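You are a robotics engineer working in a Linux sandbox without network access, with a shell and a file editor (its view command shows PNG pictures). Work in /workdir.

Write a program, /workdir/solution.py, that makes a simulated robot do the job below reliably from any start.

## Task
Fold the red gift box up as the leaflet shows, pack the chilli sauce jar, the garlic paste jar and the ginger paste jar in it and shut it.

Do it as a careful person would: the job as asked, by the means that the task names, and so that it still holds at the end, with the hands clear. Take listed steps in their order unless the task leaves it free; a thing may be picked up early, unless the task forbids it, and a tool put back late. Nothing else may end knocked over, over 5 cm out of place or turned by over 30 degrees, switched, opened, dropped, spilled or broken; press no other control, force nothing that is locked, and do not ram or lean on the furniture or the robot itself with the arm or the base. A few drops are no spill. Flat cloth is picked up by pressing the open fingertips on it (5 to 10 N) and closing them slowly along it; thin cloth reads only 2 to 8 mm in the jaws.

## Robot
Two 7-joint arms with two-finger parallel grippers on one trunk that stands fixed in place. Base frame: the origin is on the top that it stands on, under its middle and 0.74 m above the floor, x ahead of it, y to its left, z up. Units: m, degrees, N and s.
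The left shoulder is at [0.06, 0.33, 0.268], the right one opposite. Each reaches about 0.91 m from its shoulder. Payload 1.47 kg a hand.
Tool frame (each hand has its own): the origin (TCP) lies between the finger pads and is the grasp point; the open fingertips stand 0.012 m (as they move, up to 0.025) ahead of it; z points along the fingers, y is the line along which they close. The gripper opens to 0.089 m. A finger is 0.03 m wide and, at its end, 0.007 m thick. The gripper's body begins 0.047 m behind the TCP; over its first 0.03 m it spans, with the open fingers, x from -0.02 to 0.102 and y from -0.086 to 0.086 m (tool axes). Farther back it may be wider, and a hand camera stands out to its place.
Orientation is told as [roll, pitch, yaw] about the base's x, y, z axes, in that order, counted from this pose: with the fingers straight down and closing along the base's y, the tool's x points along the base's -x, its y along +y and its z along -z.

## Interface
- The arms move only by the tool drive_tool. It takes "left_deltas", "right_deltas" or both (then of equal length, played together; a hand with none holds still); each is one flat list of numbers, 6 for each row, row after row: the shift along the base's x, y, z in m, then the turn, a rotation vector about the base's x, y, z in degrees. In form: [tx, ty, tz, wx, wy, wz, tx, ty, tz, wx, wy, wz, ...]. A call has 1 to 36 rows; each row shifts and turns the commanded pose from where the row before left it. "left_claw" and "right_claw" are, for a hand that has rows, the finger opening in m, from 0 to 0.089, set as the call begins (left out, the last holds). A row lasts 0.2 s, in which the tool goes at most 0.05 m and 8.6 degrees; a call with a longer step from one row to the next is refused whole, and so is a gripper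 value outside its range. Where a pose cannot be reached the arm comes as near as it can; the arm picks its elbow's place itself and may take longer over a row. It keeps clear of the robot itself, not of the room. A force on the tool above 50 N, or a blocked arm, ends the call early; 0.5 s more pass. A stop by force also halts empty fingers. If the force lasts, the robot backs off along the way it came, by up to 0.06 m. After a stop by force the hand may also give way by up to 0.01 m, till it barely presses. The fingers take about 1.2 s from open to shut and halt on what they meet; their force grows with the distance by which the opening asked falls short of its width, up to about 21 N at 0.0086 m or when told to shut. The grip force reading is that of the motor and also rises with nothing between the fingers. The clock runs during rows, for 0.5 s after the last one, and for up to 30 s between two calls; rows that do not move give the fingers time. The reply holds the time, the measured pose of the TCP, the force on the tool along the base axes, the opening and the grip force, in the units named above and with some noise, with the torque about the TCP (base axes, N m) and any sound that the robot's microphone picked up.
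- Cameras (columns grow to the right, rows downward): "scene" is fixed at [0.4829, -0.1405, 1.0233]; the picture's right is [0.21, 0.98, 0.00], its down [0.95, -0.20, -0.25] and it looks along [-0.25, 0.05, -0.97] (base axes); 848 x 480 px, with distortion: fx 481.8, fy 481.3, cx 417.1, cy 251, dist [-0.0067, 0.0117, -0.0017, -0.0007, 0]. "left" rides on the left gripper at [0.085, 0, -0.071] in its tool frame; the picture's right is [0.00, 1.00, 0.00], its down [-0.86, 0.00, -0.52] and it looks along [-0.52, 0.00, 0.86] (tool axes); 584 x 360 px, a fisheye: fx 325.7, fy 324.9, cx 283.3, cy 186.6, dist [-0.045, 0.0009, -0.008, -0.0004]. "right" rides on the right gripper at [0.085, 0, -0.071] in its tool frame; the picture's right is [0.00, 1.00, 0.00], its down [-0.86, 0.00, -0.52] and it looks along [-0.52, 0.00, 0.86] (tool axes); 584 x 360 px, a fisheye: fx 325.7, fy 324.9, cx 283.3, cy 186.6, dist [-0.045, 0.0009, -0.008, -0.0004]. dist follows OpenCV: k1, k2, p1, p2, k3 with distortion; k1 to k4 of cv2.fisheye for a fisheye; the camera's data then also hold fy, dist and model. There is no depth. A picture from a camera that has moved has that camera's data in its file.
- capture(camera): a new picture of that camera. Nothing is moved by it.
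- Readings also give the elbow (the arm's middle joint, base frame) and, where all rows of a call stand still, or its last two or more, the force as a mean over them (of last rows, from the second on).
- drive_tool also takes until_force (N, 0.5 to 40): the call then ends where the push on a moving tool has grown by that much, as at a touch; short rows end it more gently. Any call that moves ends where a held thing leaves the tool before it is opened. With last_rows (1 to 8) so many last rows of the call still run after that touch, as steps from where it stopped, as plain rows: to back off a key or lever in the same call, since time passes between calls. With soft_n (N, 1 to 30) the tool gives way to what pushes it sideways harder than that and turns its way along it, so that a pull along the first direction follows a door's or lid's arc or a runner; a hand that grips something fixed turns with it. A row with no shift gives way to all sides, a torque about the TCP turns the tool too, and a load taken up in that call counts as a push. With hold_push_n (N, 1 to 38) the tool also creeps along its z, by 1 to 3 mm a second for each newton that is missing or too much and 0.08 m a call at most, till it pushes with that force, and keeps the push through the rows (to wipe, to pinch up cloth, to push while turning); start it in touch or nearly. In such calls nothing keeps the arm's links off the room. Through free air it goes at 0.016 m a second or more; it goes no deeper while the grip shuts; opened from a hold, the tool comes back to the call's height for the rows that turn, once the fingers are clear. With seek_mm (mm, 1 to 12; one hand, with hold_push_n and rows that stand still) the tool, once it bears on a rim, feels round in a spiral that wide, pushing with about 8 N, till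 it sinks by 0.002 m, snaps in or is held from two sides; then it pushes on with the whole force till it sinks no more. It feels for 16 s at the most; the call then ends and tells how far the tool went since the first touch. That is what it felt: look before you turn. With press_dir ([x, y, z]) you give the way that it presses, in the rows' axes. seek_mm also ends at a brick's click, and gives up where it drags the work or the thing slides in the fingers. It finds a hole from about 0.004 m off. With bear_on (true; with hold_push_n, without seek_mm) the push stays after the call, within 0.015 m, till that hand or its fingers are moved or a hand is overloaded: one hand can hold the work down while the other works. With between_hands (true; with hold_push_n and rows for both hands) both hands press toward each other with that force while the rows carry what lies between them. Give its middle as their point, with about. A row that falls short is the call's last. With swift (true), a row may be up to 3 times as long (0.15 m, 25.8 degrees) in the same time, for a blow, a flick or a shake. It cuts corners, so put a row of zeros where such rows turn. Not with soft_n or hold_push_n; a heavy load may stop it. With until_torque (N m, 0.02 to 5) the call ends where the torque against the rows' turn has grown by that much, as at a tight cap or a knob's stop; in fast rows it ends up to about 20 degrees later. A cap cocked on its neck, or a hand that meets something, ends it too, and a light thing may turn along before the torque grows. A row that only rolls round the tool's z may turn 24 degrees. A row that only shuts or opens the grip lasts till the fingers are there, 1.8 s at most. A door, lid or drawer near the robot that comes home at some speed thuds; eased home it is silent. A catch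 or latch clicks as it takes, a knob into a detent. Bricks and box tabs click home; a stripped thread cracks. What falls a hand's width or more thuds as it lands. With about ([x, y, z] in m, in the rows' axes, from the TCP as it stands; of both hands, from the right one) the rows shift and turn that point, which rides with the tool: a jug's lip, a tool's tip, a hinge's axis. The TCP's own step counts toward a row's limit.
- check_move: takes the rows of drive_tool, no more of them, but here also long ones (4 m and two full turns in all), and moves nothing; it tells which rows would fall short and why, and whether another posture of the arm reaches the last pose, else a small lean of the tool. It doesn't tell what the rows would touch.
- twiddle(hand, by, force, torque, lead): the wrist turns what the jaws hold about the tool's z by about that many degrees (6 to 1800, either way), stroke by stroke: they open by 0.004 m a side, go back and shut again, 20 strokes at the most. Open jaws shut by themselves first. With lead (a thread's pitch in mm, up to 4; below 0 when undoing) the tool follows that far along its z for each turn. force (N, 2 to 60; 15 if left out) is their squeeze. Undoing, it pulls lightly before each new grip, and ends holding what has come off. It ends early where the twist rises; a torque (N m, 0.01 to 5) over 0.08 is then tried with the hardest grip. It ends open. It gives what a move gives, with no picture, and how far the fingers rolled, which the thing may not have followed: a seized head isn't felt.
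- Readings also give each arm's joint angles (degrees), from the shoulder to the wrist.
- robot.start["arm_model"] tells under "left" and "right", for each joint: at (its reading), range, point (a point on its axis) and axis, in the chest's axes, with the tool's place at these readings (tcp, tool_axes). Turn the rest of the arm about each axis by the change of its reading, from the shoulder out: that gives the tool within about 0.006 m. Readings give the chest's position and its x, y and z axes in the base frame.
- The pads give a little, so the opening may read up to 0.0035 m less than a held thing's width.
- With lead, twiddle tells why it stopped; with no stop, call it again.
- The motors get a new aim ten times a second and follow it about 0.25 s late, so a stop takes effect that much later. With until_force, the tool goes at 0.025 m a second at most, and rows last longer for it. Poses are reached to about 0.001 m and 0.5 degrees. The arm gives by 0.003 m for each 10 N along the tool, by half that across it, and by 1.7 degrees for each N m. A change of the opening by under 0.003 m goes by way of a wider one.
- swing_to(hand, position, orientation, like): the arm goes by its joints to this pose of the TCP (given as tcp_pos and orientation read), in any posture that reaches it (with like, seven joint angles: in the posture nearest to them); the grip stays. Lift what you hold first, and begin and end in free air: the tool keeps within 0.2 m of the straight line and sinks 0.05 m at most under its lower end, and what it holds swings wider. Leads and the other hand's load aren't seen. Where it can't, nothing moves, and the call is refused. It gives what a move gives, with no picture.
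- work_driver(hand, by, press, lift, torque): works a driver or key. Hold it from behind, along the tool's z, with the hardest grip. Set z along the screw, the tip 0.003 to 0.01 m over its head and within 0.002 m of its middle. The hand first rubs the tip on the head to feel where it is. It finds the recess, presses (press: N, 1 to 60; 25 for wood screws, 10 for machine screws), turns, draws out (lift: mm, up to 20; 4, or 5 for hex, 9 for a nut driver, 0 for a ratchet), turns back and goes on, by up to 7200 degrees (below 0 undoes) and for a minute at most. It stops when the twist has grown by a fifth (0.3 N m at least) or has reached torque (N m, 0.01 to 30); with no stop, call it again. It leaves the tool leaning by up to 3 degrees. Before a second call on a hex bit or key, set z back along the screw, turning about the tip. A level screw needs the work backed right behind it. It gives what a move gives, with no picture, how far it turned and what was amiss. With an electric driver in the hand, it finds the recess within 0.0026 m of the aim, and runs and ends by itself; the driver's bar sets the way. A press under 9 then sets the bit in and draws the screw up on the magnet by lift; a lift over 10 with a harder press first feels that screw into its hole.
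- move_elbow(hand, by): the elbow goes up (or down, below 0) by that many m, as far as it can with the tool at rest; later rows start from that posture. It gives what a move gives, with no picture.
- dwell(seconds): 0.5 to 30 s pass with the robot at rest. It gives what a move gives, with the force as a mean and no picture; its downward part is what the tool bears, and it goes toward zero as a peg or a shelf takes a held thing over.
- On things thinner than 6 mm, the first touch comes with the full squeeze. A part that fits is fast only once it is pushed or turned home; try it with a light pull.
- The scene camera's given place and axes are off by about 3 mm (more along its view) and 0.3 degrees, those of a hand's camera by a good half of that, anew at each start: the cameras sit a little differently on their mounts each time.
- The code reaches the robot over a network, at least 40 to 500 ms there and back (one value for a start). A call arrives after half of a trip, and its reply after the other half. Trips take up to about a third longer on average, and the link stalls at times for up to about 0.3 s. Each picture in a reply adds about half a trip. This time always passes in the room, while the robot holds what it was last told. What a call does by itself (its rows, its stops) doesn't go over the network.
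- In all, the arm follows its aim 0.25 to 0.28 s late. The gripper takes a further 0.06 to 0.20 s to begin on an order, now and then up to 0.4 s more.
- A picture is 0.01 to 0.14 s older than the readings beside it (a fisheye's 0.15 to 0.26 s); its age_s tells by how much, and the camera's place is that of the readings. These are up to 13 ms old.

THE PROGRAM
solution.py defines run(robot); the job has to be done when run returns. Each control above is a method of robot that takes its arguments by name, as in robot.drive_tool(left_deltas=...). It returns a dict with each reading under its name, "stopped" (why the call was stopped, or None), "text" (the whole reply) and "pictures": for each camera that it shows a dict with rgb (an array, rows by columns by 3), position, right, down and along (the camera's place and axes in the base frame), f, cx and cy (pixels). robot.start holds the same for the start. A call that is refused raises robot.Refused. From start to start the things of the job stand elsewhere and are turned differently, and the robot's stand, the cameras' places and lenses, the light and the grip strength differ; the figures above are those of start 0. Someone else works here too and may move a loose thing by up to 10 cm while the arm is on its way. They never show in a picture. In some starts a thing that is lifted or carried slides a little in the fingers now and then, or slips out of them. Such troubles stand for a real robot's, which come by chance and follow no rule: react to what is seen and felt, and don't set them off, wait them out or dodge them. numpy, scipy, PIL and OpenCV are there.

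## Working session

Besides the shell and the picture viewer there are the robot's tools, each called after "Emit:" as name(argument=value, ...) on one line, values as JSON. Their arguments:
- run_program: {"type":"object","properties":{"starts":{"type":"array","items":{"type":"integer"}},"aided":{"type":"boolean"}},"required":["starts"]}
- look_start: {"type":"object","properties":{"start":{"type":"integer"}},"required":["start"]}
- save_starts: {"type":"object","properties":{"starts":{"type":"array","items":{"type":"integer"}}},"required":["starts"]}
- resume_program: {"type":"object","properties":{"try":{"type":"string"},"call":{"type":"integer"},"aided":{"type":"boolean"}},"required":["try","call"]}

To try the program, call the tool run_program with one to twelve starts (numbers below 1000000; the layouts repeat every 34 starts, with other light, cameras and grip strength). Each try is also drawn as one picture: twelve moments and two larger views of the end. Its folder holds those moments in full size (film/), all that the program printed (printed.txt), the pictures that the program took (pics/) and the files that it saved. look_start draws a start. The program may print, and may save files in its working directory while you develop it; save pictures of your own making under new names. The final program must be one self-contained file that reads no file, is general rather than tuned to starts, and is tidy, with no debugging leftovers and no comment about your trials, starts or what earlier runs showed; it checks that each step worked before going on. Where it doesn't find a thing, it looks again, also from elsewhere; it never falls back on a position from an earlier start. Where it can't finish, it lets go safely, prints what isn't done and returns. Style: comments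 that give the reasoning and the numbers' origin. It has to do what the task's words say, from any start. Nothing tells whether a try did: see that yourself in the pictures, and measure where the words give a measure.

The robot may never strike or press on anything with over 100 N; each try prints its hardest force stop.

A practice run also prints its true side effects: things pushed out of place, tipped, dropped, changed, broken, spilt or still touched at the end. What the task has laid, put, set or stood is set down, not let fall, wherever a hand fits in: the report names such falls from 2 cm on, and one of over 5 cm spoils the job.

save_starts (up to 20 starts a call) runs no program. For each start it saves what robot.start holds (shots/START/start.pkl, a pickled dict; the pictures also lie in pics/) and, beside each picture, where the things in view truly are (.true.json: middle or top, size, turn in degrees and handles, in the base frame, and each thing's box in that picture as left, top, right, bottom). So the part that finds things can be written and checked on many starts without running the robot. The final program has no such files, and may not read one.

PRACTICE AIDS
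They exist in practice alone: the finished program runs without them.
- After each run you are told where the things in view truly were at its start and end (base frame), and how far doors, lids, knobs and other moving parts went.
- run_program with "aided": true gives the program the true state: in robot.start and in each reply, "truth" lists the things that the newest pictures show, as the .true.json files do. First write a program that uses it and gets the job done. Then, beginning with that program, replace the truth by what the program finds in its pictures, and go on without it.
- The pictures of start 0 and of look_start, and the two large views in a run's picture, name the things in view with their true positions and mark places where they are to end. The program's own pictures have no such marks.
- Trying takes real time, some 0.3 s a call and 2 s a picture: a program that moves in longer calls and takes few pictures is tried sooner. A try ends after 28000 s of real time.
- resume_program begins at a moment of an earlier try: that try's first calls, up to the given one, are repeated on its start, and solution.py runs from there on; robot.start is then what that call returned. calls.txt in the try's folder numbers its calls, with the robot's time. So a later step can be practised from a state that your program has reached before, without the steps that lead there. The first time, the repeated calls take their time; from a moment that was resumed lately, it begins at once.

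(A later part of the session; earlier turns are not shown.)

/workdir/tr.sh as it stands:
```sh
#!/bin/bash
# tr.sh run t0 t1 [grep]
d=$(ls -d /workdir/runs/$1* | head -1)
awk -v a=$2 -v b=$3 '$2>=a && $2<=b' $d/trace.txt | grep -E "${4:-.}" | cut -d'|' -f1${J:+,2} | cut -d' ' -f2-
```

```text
truly, parts that move: red gift box left front ear turns from 90 (shut) to 0 (open) degrees: -0 at the start, -21 to 170.7 on the way, 89.5 at the end; red gift box left inner wall turns from 90 (shut) to 0 (open) degrees: 0 at the start, -0.1 to 107.7 on the way, 95.2 at the end; red gift box left wall top turns from 90 (shut) to 0 (open) degrees: 0 at the start, 0 to 91.1 on the way, 85.1 at the end; red gift box left outer wall turns from 90 (shut) to 0 (open) degrees: -0 at the start, -0 to 90.4 on the way, 89.6 at the end; red gift box right front ear turns from 90 (shut) to 0 (open) degrees: -0 at the start, -21 to 171.2 on the way, 89.6 at the end; red gift box front wall turns from 90 (shut) to 0 (open) degrees: 0 at the start, -5.1 to 144.3 on the way, 83.9 at the end; red gift box left back ear turns from 90 (shut) to 0 (open) degrees: 0 at the start, -22.3 to 168.4 on the way, 89.5 at the end; red gift box right outer wall turns from 90 (shut) to 0 (open) degrees: -0 at the start, -0 to 90.4 on the way, 89.6 at the end
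  STOP 241.6 stopped in row 3 (left hand): the force on the tool passed its limit at 50 N (the readings
raise the back wall: stopped in row 3 (left hand): the force on the tool passed its limit at 50 N (the readings are from after the stop); the commanded pose is now the measured one
ended 12 calls 534 cpu 30

start 43: the program ran to its end; ended at 853 s after 522 calls; force stops 0; side effects: none; picture: runs/069_start43/film.png
truly, at the start (base frame, m): red gift box middle [0.174, -0.034, 0.002], turned 51.0 degrees; chilli sauce jar middle [0.291, 0.341, 0.02], turned 14.0 degrees; red gift box inside top [0.17, -0.031, 0.003], turned 51.0 degrees; garlic paste jar middle [0.342, 0.253, 0.02], turned -56.0 degrees; ginger paste jar middle [0.274, -0.328, 0.02], turned 33.0 degrees; red gift box right inner wall middle [0.299, 0.124, 0.002], turned to 0.0 degrees (shut 90.0, open 0.0); red gift box right wall top middle [0.277, 0.097, 0.002], turned to 0.0 degrees (shut 90.0, open 0.0); red gift box front wall middle [0.243, -0.089, 0.002], turned to 0.0 degrees (shut 90.0, open 0.0); red gift box right front ear middle [0.317, 0.005, 0.002], turned to -0.0 degrees (shut 90.0, open 0.0); red gift box right outer wall middle [0.255, 0.069, 0.002], turned to -0.0 degrees (shut 90.0, open 0.0); red gift box right back ear middle [0.18, 0.115, 0.002], turned to 0.0 degrees (shut 90.0, open 0.0); red gift box left front ear middle [0.167, -0.182, 0.002], turned to -0.0 degrees (shut 90.0, open 0.0); red gift box right lid wing middle [0.104, 0.163, 0.002], turned to 0.0 degrees (shut 90.0, open 0.0)
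truly, at the end (base frame, m): red gift box right wall top middle [0.25, 0.094, 0.067], turned to 80.6 degrees (shut 90.0, open 0.0); red gift box left wall top middle [0.247, -0.096, 0.067], turned to 85.7 degrees (shut 90.0, open 0.0); red gift box right lid wing middle [0.249, 0.087, 0.04], turned to 88.0 degrees (shut 90.0, open 0.0); red gift box left lid wing middle [0.246, -0.089, 0.04], turned to 88.0 degrees (shut 90.0, open 0.0); red gift box right outer wall middle [0.25, 0.097, 0.034], turned to 89.7 degrees (shut 90.0, open 0.0); red gift box right inner wall middle [0.25, 0.091, 0.036], turned to 99.7 degrees (shut 90.0, open 0.0); red gift box left outer wall middle [0.247, -0.1, 0.034], turned to 89.6 degrees (shut 90.0, open 0.0); red gift box left inner wall middle [0.247, -0.093, 0.035], turned to 94.6 degrees (shut 90.0, open 0.0); red gift box front wall middle [0.306, -0.002, 0.034], turned to 87.5 degrees (shut 90.0, open 0.0); red gift box lid middle [0.248, -0.001, 0.064], turned to 91.2 degrees (shut 90.0, open 0.0); red gift box tuck flap middle [0.302, -0.002, 0.033], turned to 88.4 degrees (shut 90.0, open 0.0); red gift box back wall middle [0.193, 0.0, 0.034], turned to 91.2 degrees (shut 90.0, open 0.0)
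truly, parts that move: red gift box right inner wall turns from 90 (shut) to 0 (open) degrees: 0 at the start, 0 to 118 on the way, 99.7 at the end; red gift box right wall top turns from 90 (shut) to 0 (open) degrees: 0 at the start, -0.5 to 80.6 on the way, 80.6 at the end; red gift box front wall turns from 90 (shut) to 0 (open) degrees: 0 at the start, -4.9 to 147.8 on the way, 87.5 at the end; red gift box right front ear turns from 90 (shut) to 0 (open) degrees: -0 at the start, -30 to 170.2 on the way, 89.5 at the end; red gift box right outer wall turns from 90 (shut) to 0 (open) degrees: -0 at the start, -0.1 to 90.4 on the way, 89.7 at the end; red gift box right back ear turns from 90 (shut) to 0 (open) degrees: 0 at the start, -25.9 to 169.3 on the way, 89.5 at the end; red gift box left front ear turns from 90 (shut) to 0 (open) degrees: -0 at the start, -30 to 171.1 on the way, 89.5 at the end; red gift box right lid wing turns from 90 (shut) to 0 (open) degrees: 0 at the start, 0 to 91.6 on the way, 88 at the end
ended 12 calls 522 cpu 29

start 53: the program ran to its end; ended at 215 s after 132 calls; force stops 0; side effects: none; picture: runs/069_start53/film.png
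truly, at the start (base frame, m): red gift box middle [0.191, 0.081, 0.002], turned 96.0 degrees; chilli sauce jar middle [-0.005, 0.228, 0.021], turned 168.0 degrees; red gift box inside top [0.187, 0.08, 0.003], turned 96.0 degrees; garlic paste jar middle [0.187, 0.428, 0.02], turned 148.0 degrees; ginger paste jar middle [0.064, -0.205, 0.02], turned -26.0 degrees; red gift box left front ear middle [0.29, -0.03, 0.002], turned to 0.0 degrees (shut 90.0, open 0.0); red gift box front wall middle [0.279, 0.089, 0.002], turned to -0.0 degrees (shut 90.0, open 0.0); red gift box left outer wall middle [0.204, -0.05, 0.002], turned to 0.0 degrees (shut 90.0, open 0.0); red gift box right front ear middle [0.266, 0.209, 0.002], turned to -0.0 degrees (shut 90.0, open 0.0); red gift box left wall top middle [0.207, -0.085, 0.002], turned to -0.0 degrees (shut 90.0, open 0.0); red gift box left inner wall middle [0.211, -0.121, 0.002], turned to -0.0 degrees (shut 90.0, open 0.0); red gift box right inner wall middle [0.171, 0.282, 0.002], turned to -0.0 degrees (shut 90.0, open 0.0); red gift box right outer wall middle [0.178, 0.211, 0.002], turned to 0.0 degrees (shut 90.0, open 0.0); red gift box right wall top middle [0.174, 0.247, 0.002], turned to -0.0 degrees (shut 90.0, open 0.0); red gift box left back ear middle [0.116, -0.048, 0.002], turned to 0.0 degrees (shut 90.0, open 0.0); red gift box back wall middle [0.102, 0.072, 0.002], turned to -0.0 degrees (shut 90.0, open 0.0)
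truly, at the end (base frame, m): red gift box middle [0.191, 0.081, 0.002], turned 96.0 degrees; chilli sauce jar middle [-0.005, 0.228, 0.021], turned 168.0 degrees; red gift box inside top [0.187, 0.08, 0.003], turned 96.0 degrees; garlic paste jar middle [0.268, 0.346, 0.02], turned 102.0 degrees; ginger paste jar middle [0.269, -0.346, 0.02], turned -101.0 degrees; red gift box right front ear middle [0.266, 0.209, 0.002], turned to -0.0 degrees (shut 90.0, open 0.0); red gift box right inner wall middle [0.171, 0.282, 0.002], turned to -0.0 degrees (shut 90.0, open 0.0); red gift box right wall top middle [0.174, 0.247, 0.002], turned to -0.0 degrees (shut 90.0, open 0.0); red gift box right outer wall middle [0.178, 0.211, 0.002], turned to 0.0 degrees (shut 90.0, open 0.0); red gift box front wall middle [0.279, 0.089, 0.002], turned to -0.0 degrees (shut 90.0, open 0.0); red gift box left inner wall middle [0.211, -0.121, 0.002], turned to -0.0 degrees (shut 90.0, open 0.0); red gift box left wall top middle [0.207, -0.085, 0.002], turned to -0.0 degrees (shut 90.0, open 0.0); red gift box left front ear middle [0.29, -0.03, 0.002], turned to 0.0 degrees (shut 90.0, open 0.0); red gift box right back ear middle [0.092, 0.191, 0.002], turned to 0.0 degrees (shut 90.0, open 0.0); red gift box left outer wall middle [0.204, -0.05, 0.002], turned to 0.0 degrees (shut 90.0, open 0.0)
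truly, parts that move: red gift box left front ear turns from 90 (shut) to 0 (open) degrees: 0 at the start, 0 to 0 on the way, 0 at the end; red gift box front wall turns from 90 (shut) to 0 (open) degrees: -0 at the start, -0 to -0 on the way, -0 at the end; red gift box left outer wall turns from 90 (shut) to 0 (open) degrees: 0 at the start, 0 to 0 on the way, 0 at the end; red gift box right front ear turns from 90 (shut) to 0 (open) degrees: -0 at the start, -0 to -0 on the way, -0 at the end; red gift box left wall top turns from 90 (shut) to 0 (open) degrees: -0 at the start, -0 to -0 on the way, -0 at the end; red gift box left inner wall turns from 90 (shut) to 0 (open) degrees: -0 at the start, -0 to -0 on the way, -0 at the end; red gift box right inner wall turns from 90 (shut) to 0 (open) degrees: -0 at the start, -0 to -0 on the way, -0 at the end; red gift box right outer wall turns from 90 (shut) to 0 (open) degrees: 0 at the start, 0 to 0 on the way, 0 at the end
clear the table: a hand fell 49 mm short
clear the table: a hand fell 15 mm short
[214s] FAILED at 0: no way was found to set a jar aside: box 191,81,96  | est  ey0.56
ended 0 calls 132 cpu 24

start 36: the program ran to its end; ended at 1108 s after 564 calls; force stops 0; side effects: none; picture: runs/069_start36/film.png
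truly, at the start (base frame, m): red gift box middle [0.247, -0.183, 0.002], turned 73.0 degrees; chilli sauce jar middle [0.064, 0.182, 0.02], turned -124.0 degrees; red gift box inside top [0.243, -0.182, 0.003], turned 73.0 degrees; garlic paste jar middle [0.176, 0.149, 0.02], turned 82.0 degrees; ginger paste jar middle [0.194, -0.553, 0.02], turned -81.0 degrees; red gift box right front ear middle [0.366, -0.094, 0.002], turned to -0.0 degrees (shut 90.0, open 0.0); red gift box right wall top middle [0.296, -0.024, 0.002], turned to 0.0 degrees (shut 90.0, open 0.0); red gift box right inner wall middle [0.307, 0.01, 0.002], turned to 0.0 degrees (shut 90.0, open 0.0); red gift box right outer wall middle [0.285, -0.058, 0.002], turned to -0.0 degrees (shut 90.0, open 0.0); red gift box front wall middle [0.331, -0.209, 0.002], turned to 0.0 degrees (shut 90.0, open 0.0); red gift box left front ear middle [0.295, -0.324, 0.002], turned to -0.0 degrees (shut 90.0, open 0.0); red gift box right back ear middle [0.199, -0.042, 0.002], turned to 0.0 degrees (shut 90.0, open 0.0); red gift box left inner wall middle [0.187, -0.376, 0.002], turned to 0.0 degrees (shut 90.0, open 0.0); red gift box back wall middle [0.161, -0.157, 0.002], turned to -0.0 degrees (shut 90.0, open 0.0); red gift box left wall top middle [0.197, -0.342, 0.002], turned to 0.0 degrees (shut 90.0, open 0.0); red gift box left outer wall middle [0.208, -0.308, 0.002], turned to -0.0 degrees (shut 90.0, open 0.0)
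truly, at the end (base frame, m): red gift box right wall top middle [0.243, 0.097, 0.067], turned to 88.1 degrees (shut 90.0, open 0.0); red gift box left wall top middle [0.242, -0.094, 0.067], turned to 87.2 degrees (shut 90.0, open 0.0); red gift box right front ear middle [0.276, 0.096, 0.034], turned to 89.7 degrees (shut 90.0, open 0.0); red gift box left front ear middle [0.275, -0.094, 0.034], turned to 89.6 degrees (shut 90.0, open 0.0); red gift box right lid wing middle [0.242, 0.089, 0.041], turned to 88.0 degrees (shut 90.0, open 0.0); red gift box left lid wing middle [0.241, -0.086, 0.041], turned to 88.0 degrees (shut 90.0, open 0.0); red gift box right outer wall middle [0.243, 0.1, 0.034], turned to 89.6 degrees (shut 90.0, open 0.0); red gift box left outer wall middle [0.242, -0.097, 0.034], turned to 89.6 degrees (shut 90.0, open 0.0); red gift box right inner wall middle [0.243, 0.093, 0.035], turned to 92.3 degrees (shut 90.0, open 0.0); red gift box left inner wall middle [0.242, -0.09, 0.035], turned to 93.1 degrees (shut 90.0, open 0.0); red gift box front wall middle [0.301, 0.001, 0.034], turned to 86.1 degrees (shut 90.0, open 0.0); red gift box tuck flap middle [0.296, 0.001, 0.034], turned to 88.8 degrees (shut 90.0, open 0.0); red gift box lid middle [0.242, 0.001, 0.065], turned to 90.7 degrees (shut 90.0, open 0.0); red gift box back wall middle [0.186, 0.002, 0.034], turned to 91.2 degrees (shut 90.0, open 0.0)
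truly, parts that move: red gift box right front ear turns from 90 (shut) to 0 (open) degrees: -0 at the start, -32.1 to 170.4 on the way, 89.7 at the end; red gift box right wall top turns from 90 (shut) to 0 (open) degrees: 0 at the start, -0.4 to 88.1 on the way, 88.1 at the end; red gift box right inner wall turns from 90 (shut) to 0 (open) degrees: 0 at the start, 0 to 111.2 on the way, 92.3 at the end; red gift box right outer wall turns from 90 (shut) to 0 (open) degrees: -0 at the start, -0.3 to 90.4 on the way, 89.6 at the end; red gift box front wall turns from 90 (shut) to 0 (open) degrees: 0 at the start, -6.3 to 148.3 on the way, 86.1 at the end; red gift box left front ear turns from 90 (shut) to 0 (open) degrees: -0 at the start, -32.1 to 170.8 on the way, 89.6 at the end; red gift box right back ear turns from 90 (shut) to 0 (open) degrees: 0 at the start, -27.6 to 168.6 on the way, 89.5 at the end; red gift box left inner wall turns from 90 (shut) to 0 (open) degrees: 0 at the start, 0 to 109.3 on the way, 93.1 at the end
ended 12 calls 564 cpu 28

start 66: the program ran to its end; ended at 974 s after 513 calls; force stops 0; side effects: none; picture: runs/069_start66/film.png
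truly, at the start (base frame, m): red gift box middle [0.186, -0.085, 0.002], turned 75.0 degrees; chilli sauce jar middle [0.295, 0.238, 0.02], turned -95.0 degrees; red gift box inside top [0.182, -0.084, 0.003], turned 75.0 degrees; garlic paste jar middle [0.195, 0.277, 0.02], turned -35.0 degrees; ginger paste jar middle [0.188, -0.426, 0.02], turned 108.0 degrees; red gift box right front ear middle [0.301, 0.009, 0.002], turned to -0.0 degrees (shut 90.0, open 0.0); red gift box right inner wall middle [0.237, 0.11, 0.002], turned to 0.0 degrees (shut 90.0, open 0.0); red gift box right wall top middle [0.228, 0.076, 0.002], turned to 0.0 degrees (shut 90.0, open 0.0); red gift box right outer wall middle [0.219, 0.042, 0.002], turned to -0.0 degrees (shut 90.0, open 0.0); red gift box left front ear middle [0.24, -0.223, 0.002], turned to -0.0 degrees (shut 90.0, open 0.0); red gift box front wall middle [0.271, -0.108, 0.002], turned to 0.0 degrees (shut 90.0, open 0.0); red gift box right back ear middle [0.132, 0.054, 0.002], turned to 0.0 degrees (shut 90.0, open 0.0); red gift box left outer wall middle [0.152, -0.212, 0.002], turned to -0.0 degrees (shut 90.0, open 0.0); red gift box left wall top middle [0.143, -0.246, 0.002], turned to 0.0 degrees (shut 90.0, open 0.0); red gift box left inner wall middle [0.134, -0.28, 0.002], turned to 0.0 degrees (shut 90.0, open 0.0)
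truly, at the end (base frame, m): red gift box middle [0.242, 0.0, 0.002], turned 88.0 degrees; red gift box right wall top middle [0.245, 0.095, 0.067], turned to 84.7 degrees (shut 90.0, open 0.0); red gift box left wall top middle [0.238, -0.095, 0.067], turned to 84.3 degrees (shut 90.0, open 0.0); red gift box right front ear middle [0.28, 0.094, 0.035], turned to 89.5 degrees (shut 90.0, open 0.0); red gift box left front ear middle [0.273, -0.096, 0.035], turned to 89.5 degrees (shut 90.0, open 0.0); red gift box right lid wing middle [0.244, 0.088, 0.041], turned to 88.0 degrees (shut 90.0, open 0.0); red gift box right outer wall middle [0.246, 0.098, 0.034], turned to 89.6 degrees (shut 90.0, open 0.0); red gift box right inner wall middle [0.245, 0.092, 0.035], turned to 95.6 degrees (shut 90.0, open 0.0); red gift box left lid wing middle [0.237, -0.088, 0.041], turned to 88.0 degrees (shut 90.0, open 0.0); red gift box left outer wall middle [0.238, -0.098, 0.034], turned to 89.6 degrees (shut 90.0, open 0.0); red gift box left inner wall middle [0.238, -0.092, 0.035], turned to 96.1 degrees (shut 90.0, open 0.0); red gift box front wall middle [0.302, -0.002, 0.034], turned to 83.8 degrees (shut 90.0, open 0.0); red gift box tuck flap middle [0.296, -0.002, 0.034], turned to 88.6 degrees (shut 90.0, open 0.0); red gift box lid middle [0.241, 0.0, 0.065], turned to 90.8 degrees (shut 90.0, open 0.0); red gift box back wall middle [0.186, 0.002, 0.034], turned to 91.2 degrees (shut 90.0, open 0.0)
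truly, parts that move: red gift box right front ear turns from 90 (shut) to 0 (open) degrees: -0 at the start, -29.8 to 171.9 on the way, 89.5 at the end; red gift box right inner wall turns from 90 (shut) to 0 (open) degrees: 0 at the start, 0 to 109.9 on the way, 95.6 at the end; red gift box right wall top turns from 90 (shut) to 0 (open) degrees: 0 at the start, -0.5 to 87.3 on the way, 84.7 at the end; red gift box right outer wall turns from 90 (shut) to 0 (open) degrees: -0 at the start, -0.3 to 90.4 on the way, 89.6 at the end; red gift box left front ear turns from 90 (shut) to 0 (open) degrees: -0 at the start, -29.8 to 170.1 on the way, 89.5 at the end; red gift box front wall turns from 90 (shut) to 0 (open) degrees: 0 at the start, -5.9 to 147.7 on the way, 83.8 at the end; red gift box right back ear turns from 90 (shut) to 0 (open) degrees: 0 at the start, -25.9 to 166.8 on the way, 89.5 at the end; red gift box left outer wall turns from 90 (shut) to 0 (open) degrees: -0 at the start, -0 to 90.4 on the way, 89.6 at the end
ended 12 calls 513 cpu 28

start 48: the program ran to its end; ended at 147 s after 73 calls; force stops 0; side effects: none; picture: runs/069_start48/film.png
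truly, at the start (base frame, m): red gift box middle [0.233, 0.119, 0.002], turned 97.0 degrees; chilli sauce jar middle [0.304, 0.372, 0.02], turned -8.0 degrees; red gift box inside top [0.229, 0.118, 0.003], turned 97.0 degrees; garlic paste jar middle [-0.013, 0.45, 0.02], turned 78.0 degrees; ginger paste jar middle [0.009, -0.091, 0.02], turned -55.0 degrees; red gift box left front ear middle [0.334, 0.011, 0.002], turned to -0.0 degrees (shut 90.0, open 0.0); red gift box front wall middle [0.321, 0.13, 0.002], turned to 0.0 degrees (shut 90.0, open 0.0); red gift box left outer wall middle [0.249, -0.011, 0.002], turned to -0.0 degrees (shut 90.0, open 0.0); red gift box left wall top middle [0.253, -0.047, 0.002], turned to 0.0 degrees (shut 90.0, open 0.0); red gift box left inner wall middle [0.258, -0.082, 0.002], turned to 0.0 degrees (shut 90.0, open 0.0); red gift box right front ear middle [0.305, 0.249, 0.002], turned to -0.0 degrees (shut 90.0, open 0.0); red gift box left back ear middle [0.161, -0.011, 0.002], turned to 0.0 degrees (shut 90.0, open 0.0); red gift box right inner wall middle [0.208, 0.319, 0.002], turned to 0.0 degrees (shut 90.0, open 0.0); red gift box right outer wall middle [0.217, 0.249, 0.002], turned to -0.0 degrees (shut 90.0, open 0.0); red gift box back wall middle [0.144, 0.108, 0.002], turned to -0.0 degrees (shut 90.0, open 0.0); red gift box right wall top middle [0.212, 0.284, 0.002], turned to 0.0 degrees (shut 90.0, open 0.0)
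truly, at the end (base frame, m): red gift box middle [0.233, 0.119, 0.002], turned 97.0 degrees; chilli sauce jar middle [0.304, 0.372, 0.02], turned -8.0 degrees; red gift box inside top [0.229, 0.118, 0.003], turned 97.0 degrees; garlic paste jar middle [0.195, 0.44, 0.02], turned 18.0 degrees; ginger paste jar middle [-0.082, -0.109, 0.02], turned -50.0 degrees; red gift box right front ear middle [0.305, 0.249, 0.002], turned to -0.0 degrees (shut 90.0, open 0.0); red gift box right wall top middle [0.212, 0.284, 0.002], turned to 0.0 degrees (shut 90.0, open 0.0); red gift box right inner wall middle [0.208, 0.319, 0.002], turned to 0.0 degrees (shut 90.0, open 0.0); red gift box right outer wall middle [0.217, 0.249, 0.002], turned to -0.0 degrees (shut 90.0, open 0.0); red gift box front wall middle [0.321, 0.13, 0.002], turned to 0.0 degrees (shut 90.0, open 0.0); red gift box left inner wall middle [0.258, -0.082, 0.002], turned to 0.0 degrees (shut 90.0, open 0.0); red gift box right back ear middle [0.131, 0.227, 0.002], turned to 0.0 degrees (shut 90.0, open 0.0); red gift box left wall top middle [0.253, -0.047, 0.002], turned to 0.0 degrees (shut 90.0, open 0.0); red gift box left front ear middle [0.334, 0.011, 0.002], turned to -0.0 degrees (shut 90.0, open 0.0); red gift box back wall middle [0.144, 0.108, 0.002], turned to -0.0 degrees (shut 90.0, open 0.0); red gift box left outer wall middle [0.249, -0.011, 0.002], turned to -0.0 degrees (shut 90.0, open 0.0)
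truly, parts that move: red gift box left front ear turns from 90 (shut) to 0 (open) degrees: -0 at the start, -0 to -0 on the way, -0 at the end; red gift box front wall turns from 90 (shut) to 0 (open) degrees: 0 at the start, 0 to 0 on the way, 0 at the end; red gift box left outer wall turns from 90 (shut) to 0 (open) degrees: -0 at the start, -0 to -0 on the way, -0 at the end; red gift box left wall top turns from 90 (shut) to 0 (open) degrees: 0 at the start, 0 to 0 on the way, 0 at the end; red gift box left inner wall turns from 90 (shut) to 0 (open) degrees: 0 at the start, 0 to 0 on the way, 0 at the end; red gift box right front ear turns from 90 (shut) to 0 (open) degrees: -0 at the start, -0 to -0 on the way, -0 at the end; red gift box left back ear turns from 90 (shut) to 0 (open) degrees: 0 at the start, 0 to 0 on the way, 0 at the end; red gift box right inner wall turns from 90 (shut) to 0 (open) degrees: 0 at the start, 0 to 0 on the way, 0 at the end
clear the table: the jar is no longer where it was
[147s] FAILED at 0: no way was found to set a jar aside: box 233,120,97  | est  ey0.48
ended 0 calls 73 cpu 10

start 97: the program ran to its end; ended at 1083 s after 535 calls; force stops 0; side effects: none; picture: runs/069_start97/film.png
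truly, at the start (base frame, m): red gift box middle [0.272, -0.147, 0.002], turned 118.0 degrees; chilli sauce jar middle [0.234, 0.186, 0.02], turned 1.0 degrees; red gift box inside top [0.269, -0.149, 0.003], turned 118.0 degrees; garlic paste jar middle [0.179, 0.261, 0.02], turned -61.0 degrees; ginger paste jar middle [0.274, -0.46, 0.02], turned -96.0 degrees; red gift box left inner wall middle [0.366, -0.326, 0.002], turned to 0.0 degrees (shut 90.0, open 0.0); red gift box left wall top middle [0.35, -0.295, 0.002], turned to 0.0 degrees (shut 90.0, open 0.0); red gift box left front ear middle [0.406, -0.213, 0.002], turned to -0.0 degrees (shut 90.0, open 0.0); red gift box left outer wall middle [0.333, -0.263, 0.002], turned to -0.0 degrees (shut 90.0, open 0.0); red gift box front wall middle [0.351, -0.106, 0.002], turned to 0.0 degrees (shut 90.0, open 0.0); red gift box right front ear middle [0.294, 0.0, 0.002], turned to -0.0 degrees (shut 90.0, open 0.0); red gift box left back ear middle [0.25, -0.294, 0.002], turned to 0.0 degrees (shut 90.0, open 0.0); red gift box right outer wall middle [0.211, -0.031, 0.002], turned to -0.0 degrees (shut 90.0, open 0.0); red gift box right wall top middle [0.195, 0.0, 0.002], turned to 0.0 degrees (shut 90.0, open 0.0); red gift box left lid wing middle [0.167, -0.328, 0.002], turned to 0.0 degrees (shut 90.0, open 0.0); red gift box right inner wall middle [0.178, 0.032, 0.002], turned to 0.0 degrees (shut 90.0, open 0.0)
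truly, at the end (base frame, m): red gift box right wall top middle [0.249, 0.096, 0.067], turned to 84.4 degrees (shut 90.0, open 0.0); red gift box left wall top middle [0.239, -0.094, 0.067], turned to 88.0 degrees (shut 90.0, open 0.0); red gift box right front ear middle [0.284, 0.094, 0.035], turned to 89.7 degrees (shut 90.0, open 0.0); red gift box left front ear middle [0.274, -0.096, 0.035], turned to 89.5 degrees (shut 90.0, open 0.0); red gift box right lid wing middle [0.248, 0.089, 0.04], turned to 88.1 degrees (shut 90.0, open 0.0); red gift box right outer wall middle [0.249, 0.1, 0.034], turned to 89.6 degrees (shut 90.0, open 0.0); red gift box right inner wall middle [0.249, 0.093, 0.035], turned to 95.9 degrees (shut 90.0, open 0.0); red gift box left lid wing middle [0.238, -0.086, 0.04], turned to 88.0 degrees (shut 90.0, open 0.0); red gift box left outer wall middle [0.239, -0.097, 0.034], turned to 89.6 degrees (shut 90.0, open 0.0); red gift box left inner wall middle [0.239, -0.091, 0.035], turned to 92.4 degrees (shut 90.0, open 0.0); red gift box front wall middle [0.304, -0.002, 0.034], turned to 84.4 degrees (shut 90.0, open 0.0); red gift box lid middle [0.244, 0.001, 0.064], turned to 91.0 degrees (shut 90.0, open 0.0); red gift box tuck flap middle [0.298, -0.002, 0.033], turned to 88.5 degrees (shut 90.0, open 0.0); red gift box back wall middle [0.188, 0.004, 0.034], turned to 91.2 degrees (shut 90.0, open 0.0)
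truly, parts that move: red gift box left inner wall turns from 90 (shut) to 0 (open) degrees: 0 at the start, 0 to 106.1 on the way, 92.4 at the end; red gift box left wall top turns from 90 (shut) to 0 (open) degrees: 0 at the start, 0 to 90.4 on the way, 88 at the end; red gift box left front ear turns from 90 (shut) to 0 (open) degrees: -0 at the start, -22.8 to 170.9 on the way, 89.5 at the end; red gift box left outer wall turns from 90 (shut) to 0 (open) degrees: -0 at the start, -0 to 90.4 on the way, 89.6 at the end; red gift box front wall turns from 90 (shut) to 0 (open) degrees: 0 at the start, -6.4 to 144.9 on the way, 84.4 at the end; red gift box right front ear turns from 90 (shut) to 0 (open) degrees: -0 at the start, -22.8 to 171.3 on the way, 89.7 at the end; red gift box left back ear turns from 90 (shut) to 0 (open) degrees: 0 at the start, -27.7 to 168.9 on the way, 89.5 at the end; red gift box right outer wall turns from 90 (shut) to 0 (open) degrees: -0 at the start, -0.2 to 90.4 on the way, 89.6 at the end
ended 12 calls 535 cpu 28

start 91: the program ran to its end; ended at 1038 s after 571 calls; force stops 0; side effects: none; picture: runs/069_start91/film.png
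truly, at the start (base frame, m): red gift box middle [0.165, -0.139, 0.002], turned 57.0 degrees; chilli sauce jar middle [0.196, 0.246, 0.02], turned -144.0 degrees; red gift box inside top [0.162, -0.137, 0.003], turned 57.0 degrees; garlic paste jar middle [0.261, 0.125, 0.02], turned 47.0 degrees; ginger paste jar middle [0.249, -0.393, 0.02], turned -28.0 degrees; red gift box right front ear middle [0.304, -0.086, 0.002], turned to -0.0 degrees (shut 90.0, open 0.0); red gift box right inner wall middle [0.275, 0.03, 0.002], turned to 0.0 degrees (shut 90.0, open 0.0); red gift box right wall top middle [0.256, 0.001, 0.002], turned to 0.0 degrees (shut 90.0, open 0.0); red gift box right outer wall middle [0.237, -0.029, 0.002], turned to -0.0 degrees (shut 90.0, open 0.0); red gift box front wall middle [0.24, -0.187, 0.002], turned to 0.0 degrees (shut 90.0, open 0.0); red gift box left front ear middle [0.173, -0.287, 0.002], turned to -0.0 degrees (shut 90.0, open 0.0); red gift box right back ear middle [0.157, 0.009, 0.002], turned to 0.0 degrees (shut 90.0, open 0.0)
truly, at the end (base frame, m): red gift box middle [0.245, -0.001, 0.002], turned 90.0 degrees; red gift box left wall top middle [0.245, -0.097, 0.067], turned to 82.5 degrees (shut 90.0, open 0.0); red gift box right wall top middle [0.244, 0.094, 0.067], turned to 81.0 degrees (shut 90.0, open 0.0); red gift box left front ear middle [0.28, -0.096, 0.035], turned to 89.5 degrees (shut 90.0, open 0.0); red gift box right front ear middle [0.279, 0.094, 0.035], turned to 89.5 degrees (shut 90.0, open 0.0); red gift box left lid wing middle [0.244, -0.089, 0.04], turned to 88.7 degrees (shut 90.0, open 0.0); red gift box right lid wing middle [0.243, 0.086, 0.04], turned to 88.0 degrees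 (shut 90.0, open 0.0); red gift box left outer wall middle [0.245, -0.1, 0.034], turned to 89.6 degrees (shut 90.0, open 0.0); red gift box left inner wall middle [0.245, -0.093, 0.035], turned to 97.1 degrees (shut 90.0, open 0.0); red gift box right outer wall middle [0.244, 0.097, 0.034], turned to 89.7 degrees (shut 90.0, open 0.0); red gift box right inner wall middle [0.244, 0.09, 0.036], turned to 99.2 degrees (shut 90.0, open 0.0); red gift box front wall middle [0.305, -0.001, 0.034], turned to 83.4 degrees (shut 90.0, open 0.0); red gift box lid middle [0.245, -0.001, 0.064], turned to 91.2 degrees (shut 90.0, open 0.0); red gift box tuck flap middle [0.299, -0.001, 0.033], turned to 88.2 degrees (shut 90.0, open 0.0); red gift box back wall middle [0.189, -0.002, 0.034], turned to 91.2 degrees (shut 90.0, open 0.0)
truly, parts that move: red gift box right front ear turns from 90 (shut) to 0 (open) degrees: -0 at the start, -13.6 to 170.4 on the way, 89.5 at the end; red gift box right inner wall turns from 90 (shut) to 0 (open) degrees: 0 at the start, 0 to 115.5 on the way, 99.2 at the end; red gift box right wall top turns from 90 (shut) to 0 (open) degrees: 0 at the start, -0.4 to 81 on the way, 81 at the end; red gift box right outer wall turns from 90 (shut) to 0 (open) degrees: -0 at the start, -0.1 to 90.4 on the way, 89.7 at the end; red gift box front wall turns from 90 (shut) to 0 (open) degrees: 0 at the start, -7.2 to 141.5 on the way, 83.4 at the end; red gift box left front ear turns from 90 (shut) to 0 (open) degrees: -0 at the start, -13.6 to 172 on the way, 89.5 at the end; red gift box right back ear turns from 90 (shut) to 0 (open) degrees: 0 at the start, -27.9 to 166.8 on the way, 89.5 at the end; red gift box left outer wall turns from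 90 (shut) to 0 (open) degrees: -0 at the start, -0 to 90.4 on the way, 89.6 at the end
ended 12 calls 571 cpu 54
```

```bash
cd /workdir; for s in 92 54 83 43 36 66 97 91; do echo $s $(grep "1 lay" runs/069_start$s/log.txt | cut -c1-70) $(grep -c "check\|slide_blank" runs/069_start$s/trace.txt); done; cat runs/069_start53/log.txt; J=1 ./tr.sh 069_start53 36 220 | cut -c1-230 | grep -v "look_around\|stand_back"
```

```text
92 [239s] 1 lay the blank straight: box 268,-9,91 err 0.3 0.8 0.08 ey0.4 26
54 [182s] 1 lay the blank straight: box 266,-5,90 err -0.1 -0.5 0.03 ey0 26
83 [109s] 1 lay the blank straight: box 259,9,92 err 0.3 0.3 0.11 ey0.46 13
43 [131s] 1 lay the blank straight: box 267,-0,89 err -0.6 0.1 0.09 ey0. 13
36 [213s] 1 lay the blank straight: box 267,-10,91 err -0.2 -0.6 0.00 ey 26
66 [148s] 1 lay the blank straight: box 258,0,87 err 1.4 -0.8 0.11 ey0.4 12
97 [177s] 1 lay the blank straight: box 268,-20,92 err 0.2 0.2 -0.27 ey0 13
91 [123s] 1 lay the blank straight: box 167,-139,57 err 1.2 0.4 0.08 ey0 0
[37s] survey: box 191,81,96  | est  ey0.48
jars [[63, -204], [-6, 230], [187, 428]] wall 729
41 mark<<module> L 386,149,256 F0,-0,-0 w88.5 R 387,-151,256 F0,0,-0 w88.9 ey305,-325  |[-1.2, -10.5, 23.2, 121.1, 12.0, 81.8, 28.2][21.1, -9.4, 2.4, 121.1, 8.5, 81.2, 31.1]
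43 move_jar<<genexpr> L*386,316,257 F0,-0,1 w88.5 R 387,-151,256 F-0,0,0 w88.9 ey312,-325  |[-12.7, -16.8, 11.7, 127.1, 5.7, 84.3, 6.9][21.1, -9.4, 2.4, 121.1, 8.5, 81.2, 31.1]
45 move_jar<<genexpr> L 386,315,257 F1,-0,0 w88.5 R*388,-316,254 F-0,0,0 w88.9 ey312,-342  |[-12.7, -16.7, 11.8, 127.1, 5.6, 84.4, 7.0][11.2, -16.0, -9.4, 127.1, 0.5, 83.5, 12.3]
49 move_jar<<genexpr> L*187,428,85 F0,-0,-0 w70.0 R 388,-315,254 F0,-0,-0 w88.9 ey273,-342  |[-32.9, -33.4, -8.3, 170.4, -2.5, 62.7, 7.7][11.2, -16.0, -9.4, 127.2, 0.4, 83.4, 12.4]
50 settle<move_jar L*187,428,82 F0,0,-0 w70.0 R 388,-315,254 F0,0,0 w88.9 ey274,-342  |[-33.0, -32.8, -8.5, 170.7, -2.7, 61.9, 7.5][11.2, -16.1, -9.4, 127.2, 0.4, 83.4, 12.4]
53 take_jar<move_jar L*185,428,34 F1,-0,0 w70.0 R 388,-315,254 F0,-0,0 w88.9 ey308,-342  |[-32.2, -20.8, -9.7, 173.2, -2.3, 47.4, 6.3][11.2, -16.1, -9.4, 127.2, 0.4, 83.4, 12.4]
56 pinch<take_jar L*185,428,34 F0,0,0 w45.2 R 388,-315,254 F0,0,0 w88.9 ey308,-342  |[-32.2, -20.9, -9.7, 173.2, -2.3, 47.4, 6.3][11.2, -16.0, -9.4, 127.2, 0.4, 83.4, 12.4]
59 move_jar<<genexpr> L*268,346,45 F0,-0,-1 w45.2 R 388,-315,254 F-0,-0,-0 w88.9 ey322,-342  |[-8.9, -12.5, 6.0, 163.7, 0.3, 48.6, -3.5][11.2, -16.0, -9.4, 127.2, 0.4, 83.4, 12.4]
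60 set_jar_down<move_jar L*266,345,38 F-0,-0,-1 w45.2 R 388,-315,254 F0,0,0 w88.9 ey323,-342  |[-8.9, -11.4, 6.1, 164.2, 0.1, 46.9, -3.4][11.2, -16.1, -9.4, 127.2, 0.4, 83.4, 12.4]
61 set_jar_down<move_jar L*267,346,34 F0,0,-1 w45.2 R 388,-315,254 F0,-0,0 w88.9 ey325,-342 stopped in row 5 (left hand): the force on the tool changed  |[-9.0, -10.4, 6.0, 164.2, -0.1, 46.0, -3.4][11.2, -16.0, -9.4, 127.2, 0.4, 8
63 leave_jar<move_jar L*267,346,34 F0,-0,-0 w55.7 R 388,-315,254 F0,0,-0 w88.9 ey325,-342  |[-9.0, -10.4, 6.0, 164.2, -0.1, 46.0, -3.4][11.2, -16.0, -9.4, 127.2, 0.4, 83.4, 12.4]
65 leave_jar<move_jar L*269,346,136 F0,0,0 w55.7 R 388,-315,254 F0,1,0 w88.9 ey313,-342  |[-8.2, -28.4, 4.9, 157.6, 0.9, 70.3, -4.9][11.2, -16.0, -9.4, 127.1, 0.4, 83.5, 12.4]
68 leave_jar<move_jar L*384,151,255 F0,0,-0 w55.7 R 388,-315,254 F1,-0,0 w88.9 ey310,-342  |[1.2, -10.5, 20.8, 121.5, 11.6, 81.7, 28.3][11.2, -16.1, -9.4, 127.2, 0.4, 83.4, 12.4]
83 move_jar<<genexpr> L*386,316,253 F1,-1,1 w88.4 R 385,-149,253 F0,-0,-0 w88.9 ey320,-324  |[-6.6, -16.2, 6.3, 127.7, 4.3, 83.5, 8.2][18.9, -9.5, 4.8, 121.6, 8.9, 80.8, 31.0]
85 move_jar<<genexpr> L 386,315,253 F1,-0,-0 w88.4 R*385,-312,255 F-0,-1,-0 w88.9 ey320,-341  |[-6.6, -16.2, 6.4, 127.6, 4.3, 83.5, 8.4][9.2, -16.6, -7.2, 127.6, 1.1, 83.6, 12.3]
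91 move_jar<<genexpr> L 386,316,253 F0,0,-0 w88.4 R*61,-204,83 F0,0,-0 w70.1 ey320,-430  |[-6.6, -16.2, 6.4, 127.6, 4.3, 83.5, 8.4][58.0, -35.4, 28.9, 170.4, 18.6, 71.6, -7.7]
92 settle<move_jar L 386,316,253 F0,-0,0 w88.4 R*63,-205,82 F0,0,-0 w70.1 ey320,-427  |[-6.6, -16.2, 6.4, 127.6, 4.3, 83.5, 8.4][57.7, -35.1, 28.8, 170.5, 18.4, 71.2, -7.9]
95 take_jar<move_jar L 386,316,253 F0,0,-0 w88.4 R*65,-207,34 F-0,1,-0 w70.1 ey320,-371  |[-6.6, -16.2, 6.4, 127.6, 4.3, 83.5, 8.4][55.3, -22.2, 32.4, 173.2, 18.6, 55.8, -6.9]
97 pinch<take_jar L 386,316,253 F0,-0,-0 w88.4 R*65,-207,34 F0,0,0 w45.2 ey320,-371  |[-6.6, -16.2, 6.4, 127.6, 4.3, 83.5, 8.4][55.4, -22.2, 32.4, 173.2, 18.7, 55.8, -6.9]
101 move_jar<<genexpr> L 386,315,253 F-0,-0,0 w88.4 R*270,-344,47 F0,-0,-1 w45.2 ey320,-335  |[-6.6, -16.2, 6.4, 127.6, 4.3, 83.5, 8.4][2.9, -4.9, -5.5, 156.4, -2.3, 56.5, -0.7]
103 settle<move_jar L 386,316,253 F0,0,-0 w88.4 R*268,-344,46 F0,0,-1 w45.2 ey320,-335  |[-6.6, -16.2, 6.4, 127.6, 4.3, 83.5, 8.4][2.7, -4.9, -5.8, 156.7, -1.7, 56.2, -1.5]
104 set_jar_down<move_jar L 386,316,253 F1,-0,0 w88.4 R*268,-345,38 F-0,1,-2 w45.2 ey320,-334  |[-6.6, -16.2, 6.4, 127.6, 4.3, 83.5, 8.4][2.6, -3.4, -5.9, 157.0, -1.6, 54.4, -1.7]
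105 set_jar_down<move_jar L 386,315,253 F-0,-1,-1 w88.4 R*267,-346,34 F-0,0,-0 w45.2 ey320,-335 stopped in row 5 (right hand): the force on the tool changed |[-6.6, -16.2, 6.4, 127.6, 4.3, 83.5, 8.4][2.5, -2.7, -6.0, 157.2, -1.8, 
107 leave_jar<move_jar L 386,316,253 F-0,0,-0 w88.4 R*267,-346,34 F-0,0,-0 w55.6 ey320,-335  |[-6.6, -16.2, 6.4, 127.6, 4.3, 83.5, 8.4][2.5, -2.7, -6.0, 157.2, -1.8, 53.5, -1.8]
109 leave_jar<move_jar L 386,316,253 F-0,1,0 w88.4 R*269,-343,135 F-1,-1,0 w55.6 ey320,-339  |[-6.6, -16.2, 6.4, 127.6, 4.3, 83.5, 8.4][2.6, -19.3, -4.8, 151.6, -2.5, 75.6, -0.5]
112 leave_jar<move_jar L 386,316,253 F0,1,0 w88.4 R*385,-149,254 F0,-0,0 w55.6 ey320,-320  |[-6.6, -16.2, 6.4, 127.6, 4.3, 83.5, 8.4][12.8, -9.5, 10.3, 121.2, 9.9, 81.3, 30.1]
119 move_jar<<genexpr> L*386,312,257 F0,0,-0 w88.4 R 385,-149,255 F0,-0,-0 w55.6 ey307,-320  |[-15.4, -16.8, 14.6, 127.0, 6.5, 84.4, 6.6][12.8, -9.5, 10.3, 121.2, 9.9, 81.3, 30.1]
120 move_jar<<genexpr> L 386,312,257 F-1,-0,-0 w88.4 R*385,-314,258 F-1,-1,1 w55.6 ey307,-335  |[-15.4, -16.8, 14.7, 127.0, 6.4, 84.4, 6.8][3.4, -16.7, -2.3, 127.3, 2.1, 84.0, 10.9]
127 move_jar<<genexpr> L*-7,228,83 F-0,-1,-1 w69.6 R 385,-313,258 F-0,0,0 w55.6 ey493,-335  |[64.6, -49.0, 43.5, 173.1, 37.7, 82.0, -3.7][3.5, -16.7, -2.2, 127.4, 2.1, 84.0, 11.0]
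128 settle<move_jar L*-7,228,83 F-0,0,-0 w69.6 R 385,-313,258 F0,0,-0 w55.6 ey493,-335  |[64.6, -49.0, 43.5, 173.1, 37.7, 82.0, -3.7][3.5, -16.7, -2.1, 127.3, 2.1, 84.0, 11.0]
129 take_jar<move_jar L*-7,228,83 F0,-0,0 w69.6 R 385,-313,258 F0,-0,0 w55.6 ey493,-335  |[64.6, -49.0, 43.5, 173.1, 37.7, 82.0, -3.7][3.5, -16.7, -2.2, 127.3, 2.1, 84.0, 11.0]
131 move_jar<<genexpr> L*-7,228,83 F-0,0,-0 w69.6 R 385,-313,258 F0,0,0 w55.6 ey493,-335  |[64.6, -49.0, 43.5, 173.1, 37.7, 82.0, -3.7][3.5, -16.7, -2.2, 127.4, 2.1, 84.0, 11.0]
136 move_jar<<genexpr> L*385,315,255 F0,0,0 w69.6 R 385,-313,258 F0,0,-0 w55.6 ey333,-335  |[0.7, -16.4, -0.1, 127.5, 2.9, 83.8, 9.9][3.5, -16.7, -2.1, 127.4, 2.1, 84.0, 11.0]
153 move_jar<<genexpr> L*384,316,254 F-0,-0,0 w88.6 R 383,-150,256 F1,-1,-0 w88.4 ey304,-320  |[-16.2, -17.2, 14.7, 127.8, 6.4, 84.0, 5.8][12.1, -10.2, 10.9, 121.8, 10.2, 81.2, 29.8]
155 move_jar<<genexpr> L 384,316,254 F1,-0,1 w88.6 R*386,-314,256 F1,-1,0 w88.4 ey304,-333  |[-16.2, -17.2, 14.8, 127.8, 6.3, 84.0, 5.9][2.7, -16.4, -1.9, 127.4, 2.6, 83.8, 10.3]
161 move_jar<<genexpr> L*-7,230,97 F-0,0,0 w69.6 R 385,-314,256 F-1,0,-0 w88.4 ey499,-336  |[57.2, -57.1, 49.1, 171.1, 40.5, 91.0, -9.2][2.8, -16.5, -1.9, 127.5, 2.5, 83.8, 10.4]
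163 get_clear<<module> L*-7,229,98 F0,-0,0 w69.6 R 385,-314,256 F-0,0,-0 w88.4 ey502,-336  |[57.2, -57.1, 49.0, 171.0, 40.5, 91.1, -9.1][2.8, -16.5, -1.9, 127.5, 2.5, 83.8, 10.4]
165 get_clear<<module> L*4,188,177 F0,-0,-0 w69.6 R 385,-314,256 F-1,-0,-0 w88.4 ey468,-336  |[49.4, -53.4, 40.4, 157.0, 28.5, 99.6, -9.7][2.8, -16.5, -1.9, 127.5, 2.5, 83.8, 10.4]
166 get_clear<<module> L*4,189,177 F-0,0,-0 w69.6 R 385,-314,256 F-0,0,0 w88.4 ey468,-336  |[49.4, -53.3, 40.5, 157.0, 28.5, 99.5, -9.7][2.8, -16.5, -1.9, 127.5, 2.5, 83.8, 10.4]
212 move_jar<<genexpr> L*380,318,259 F-1,1,1 w88.3 R 386,-150,256 F-0,0,0 w88.4 ey313,-320  |[-9.7, -18.0, 8.6, 128.1, 4.9, 84.4, 7.1][11.6, -9.8, 11.5, 121.2, 9.9, 81.2, 30.0]
214 move_jar<<genexpr> L 380,318,259 F-1,-1,-0 w88.3 R*386,-315,255 F0,-0,-0 w88.4 ey313,-332  |[-9.6, -17.9, 8.7, 128.1, 4.9, 84.4, 7.3][2.2, -16.5, -1.4, 127.6, 2.4, 83.5, 10.3]
```

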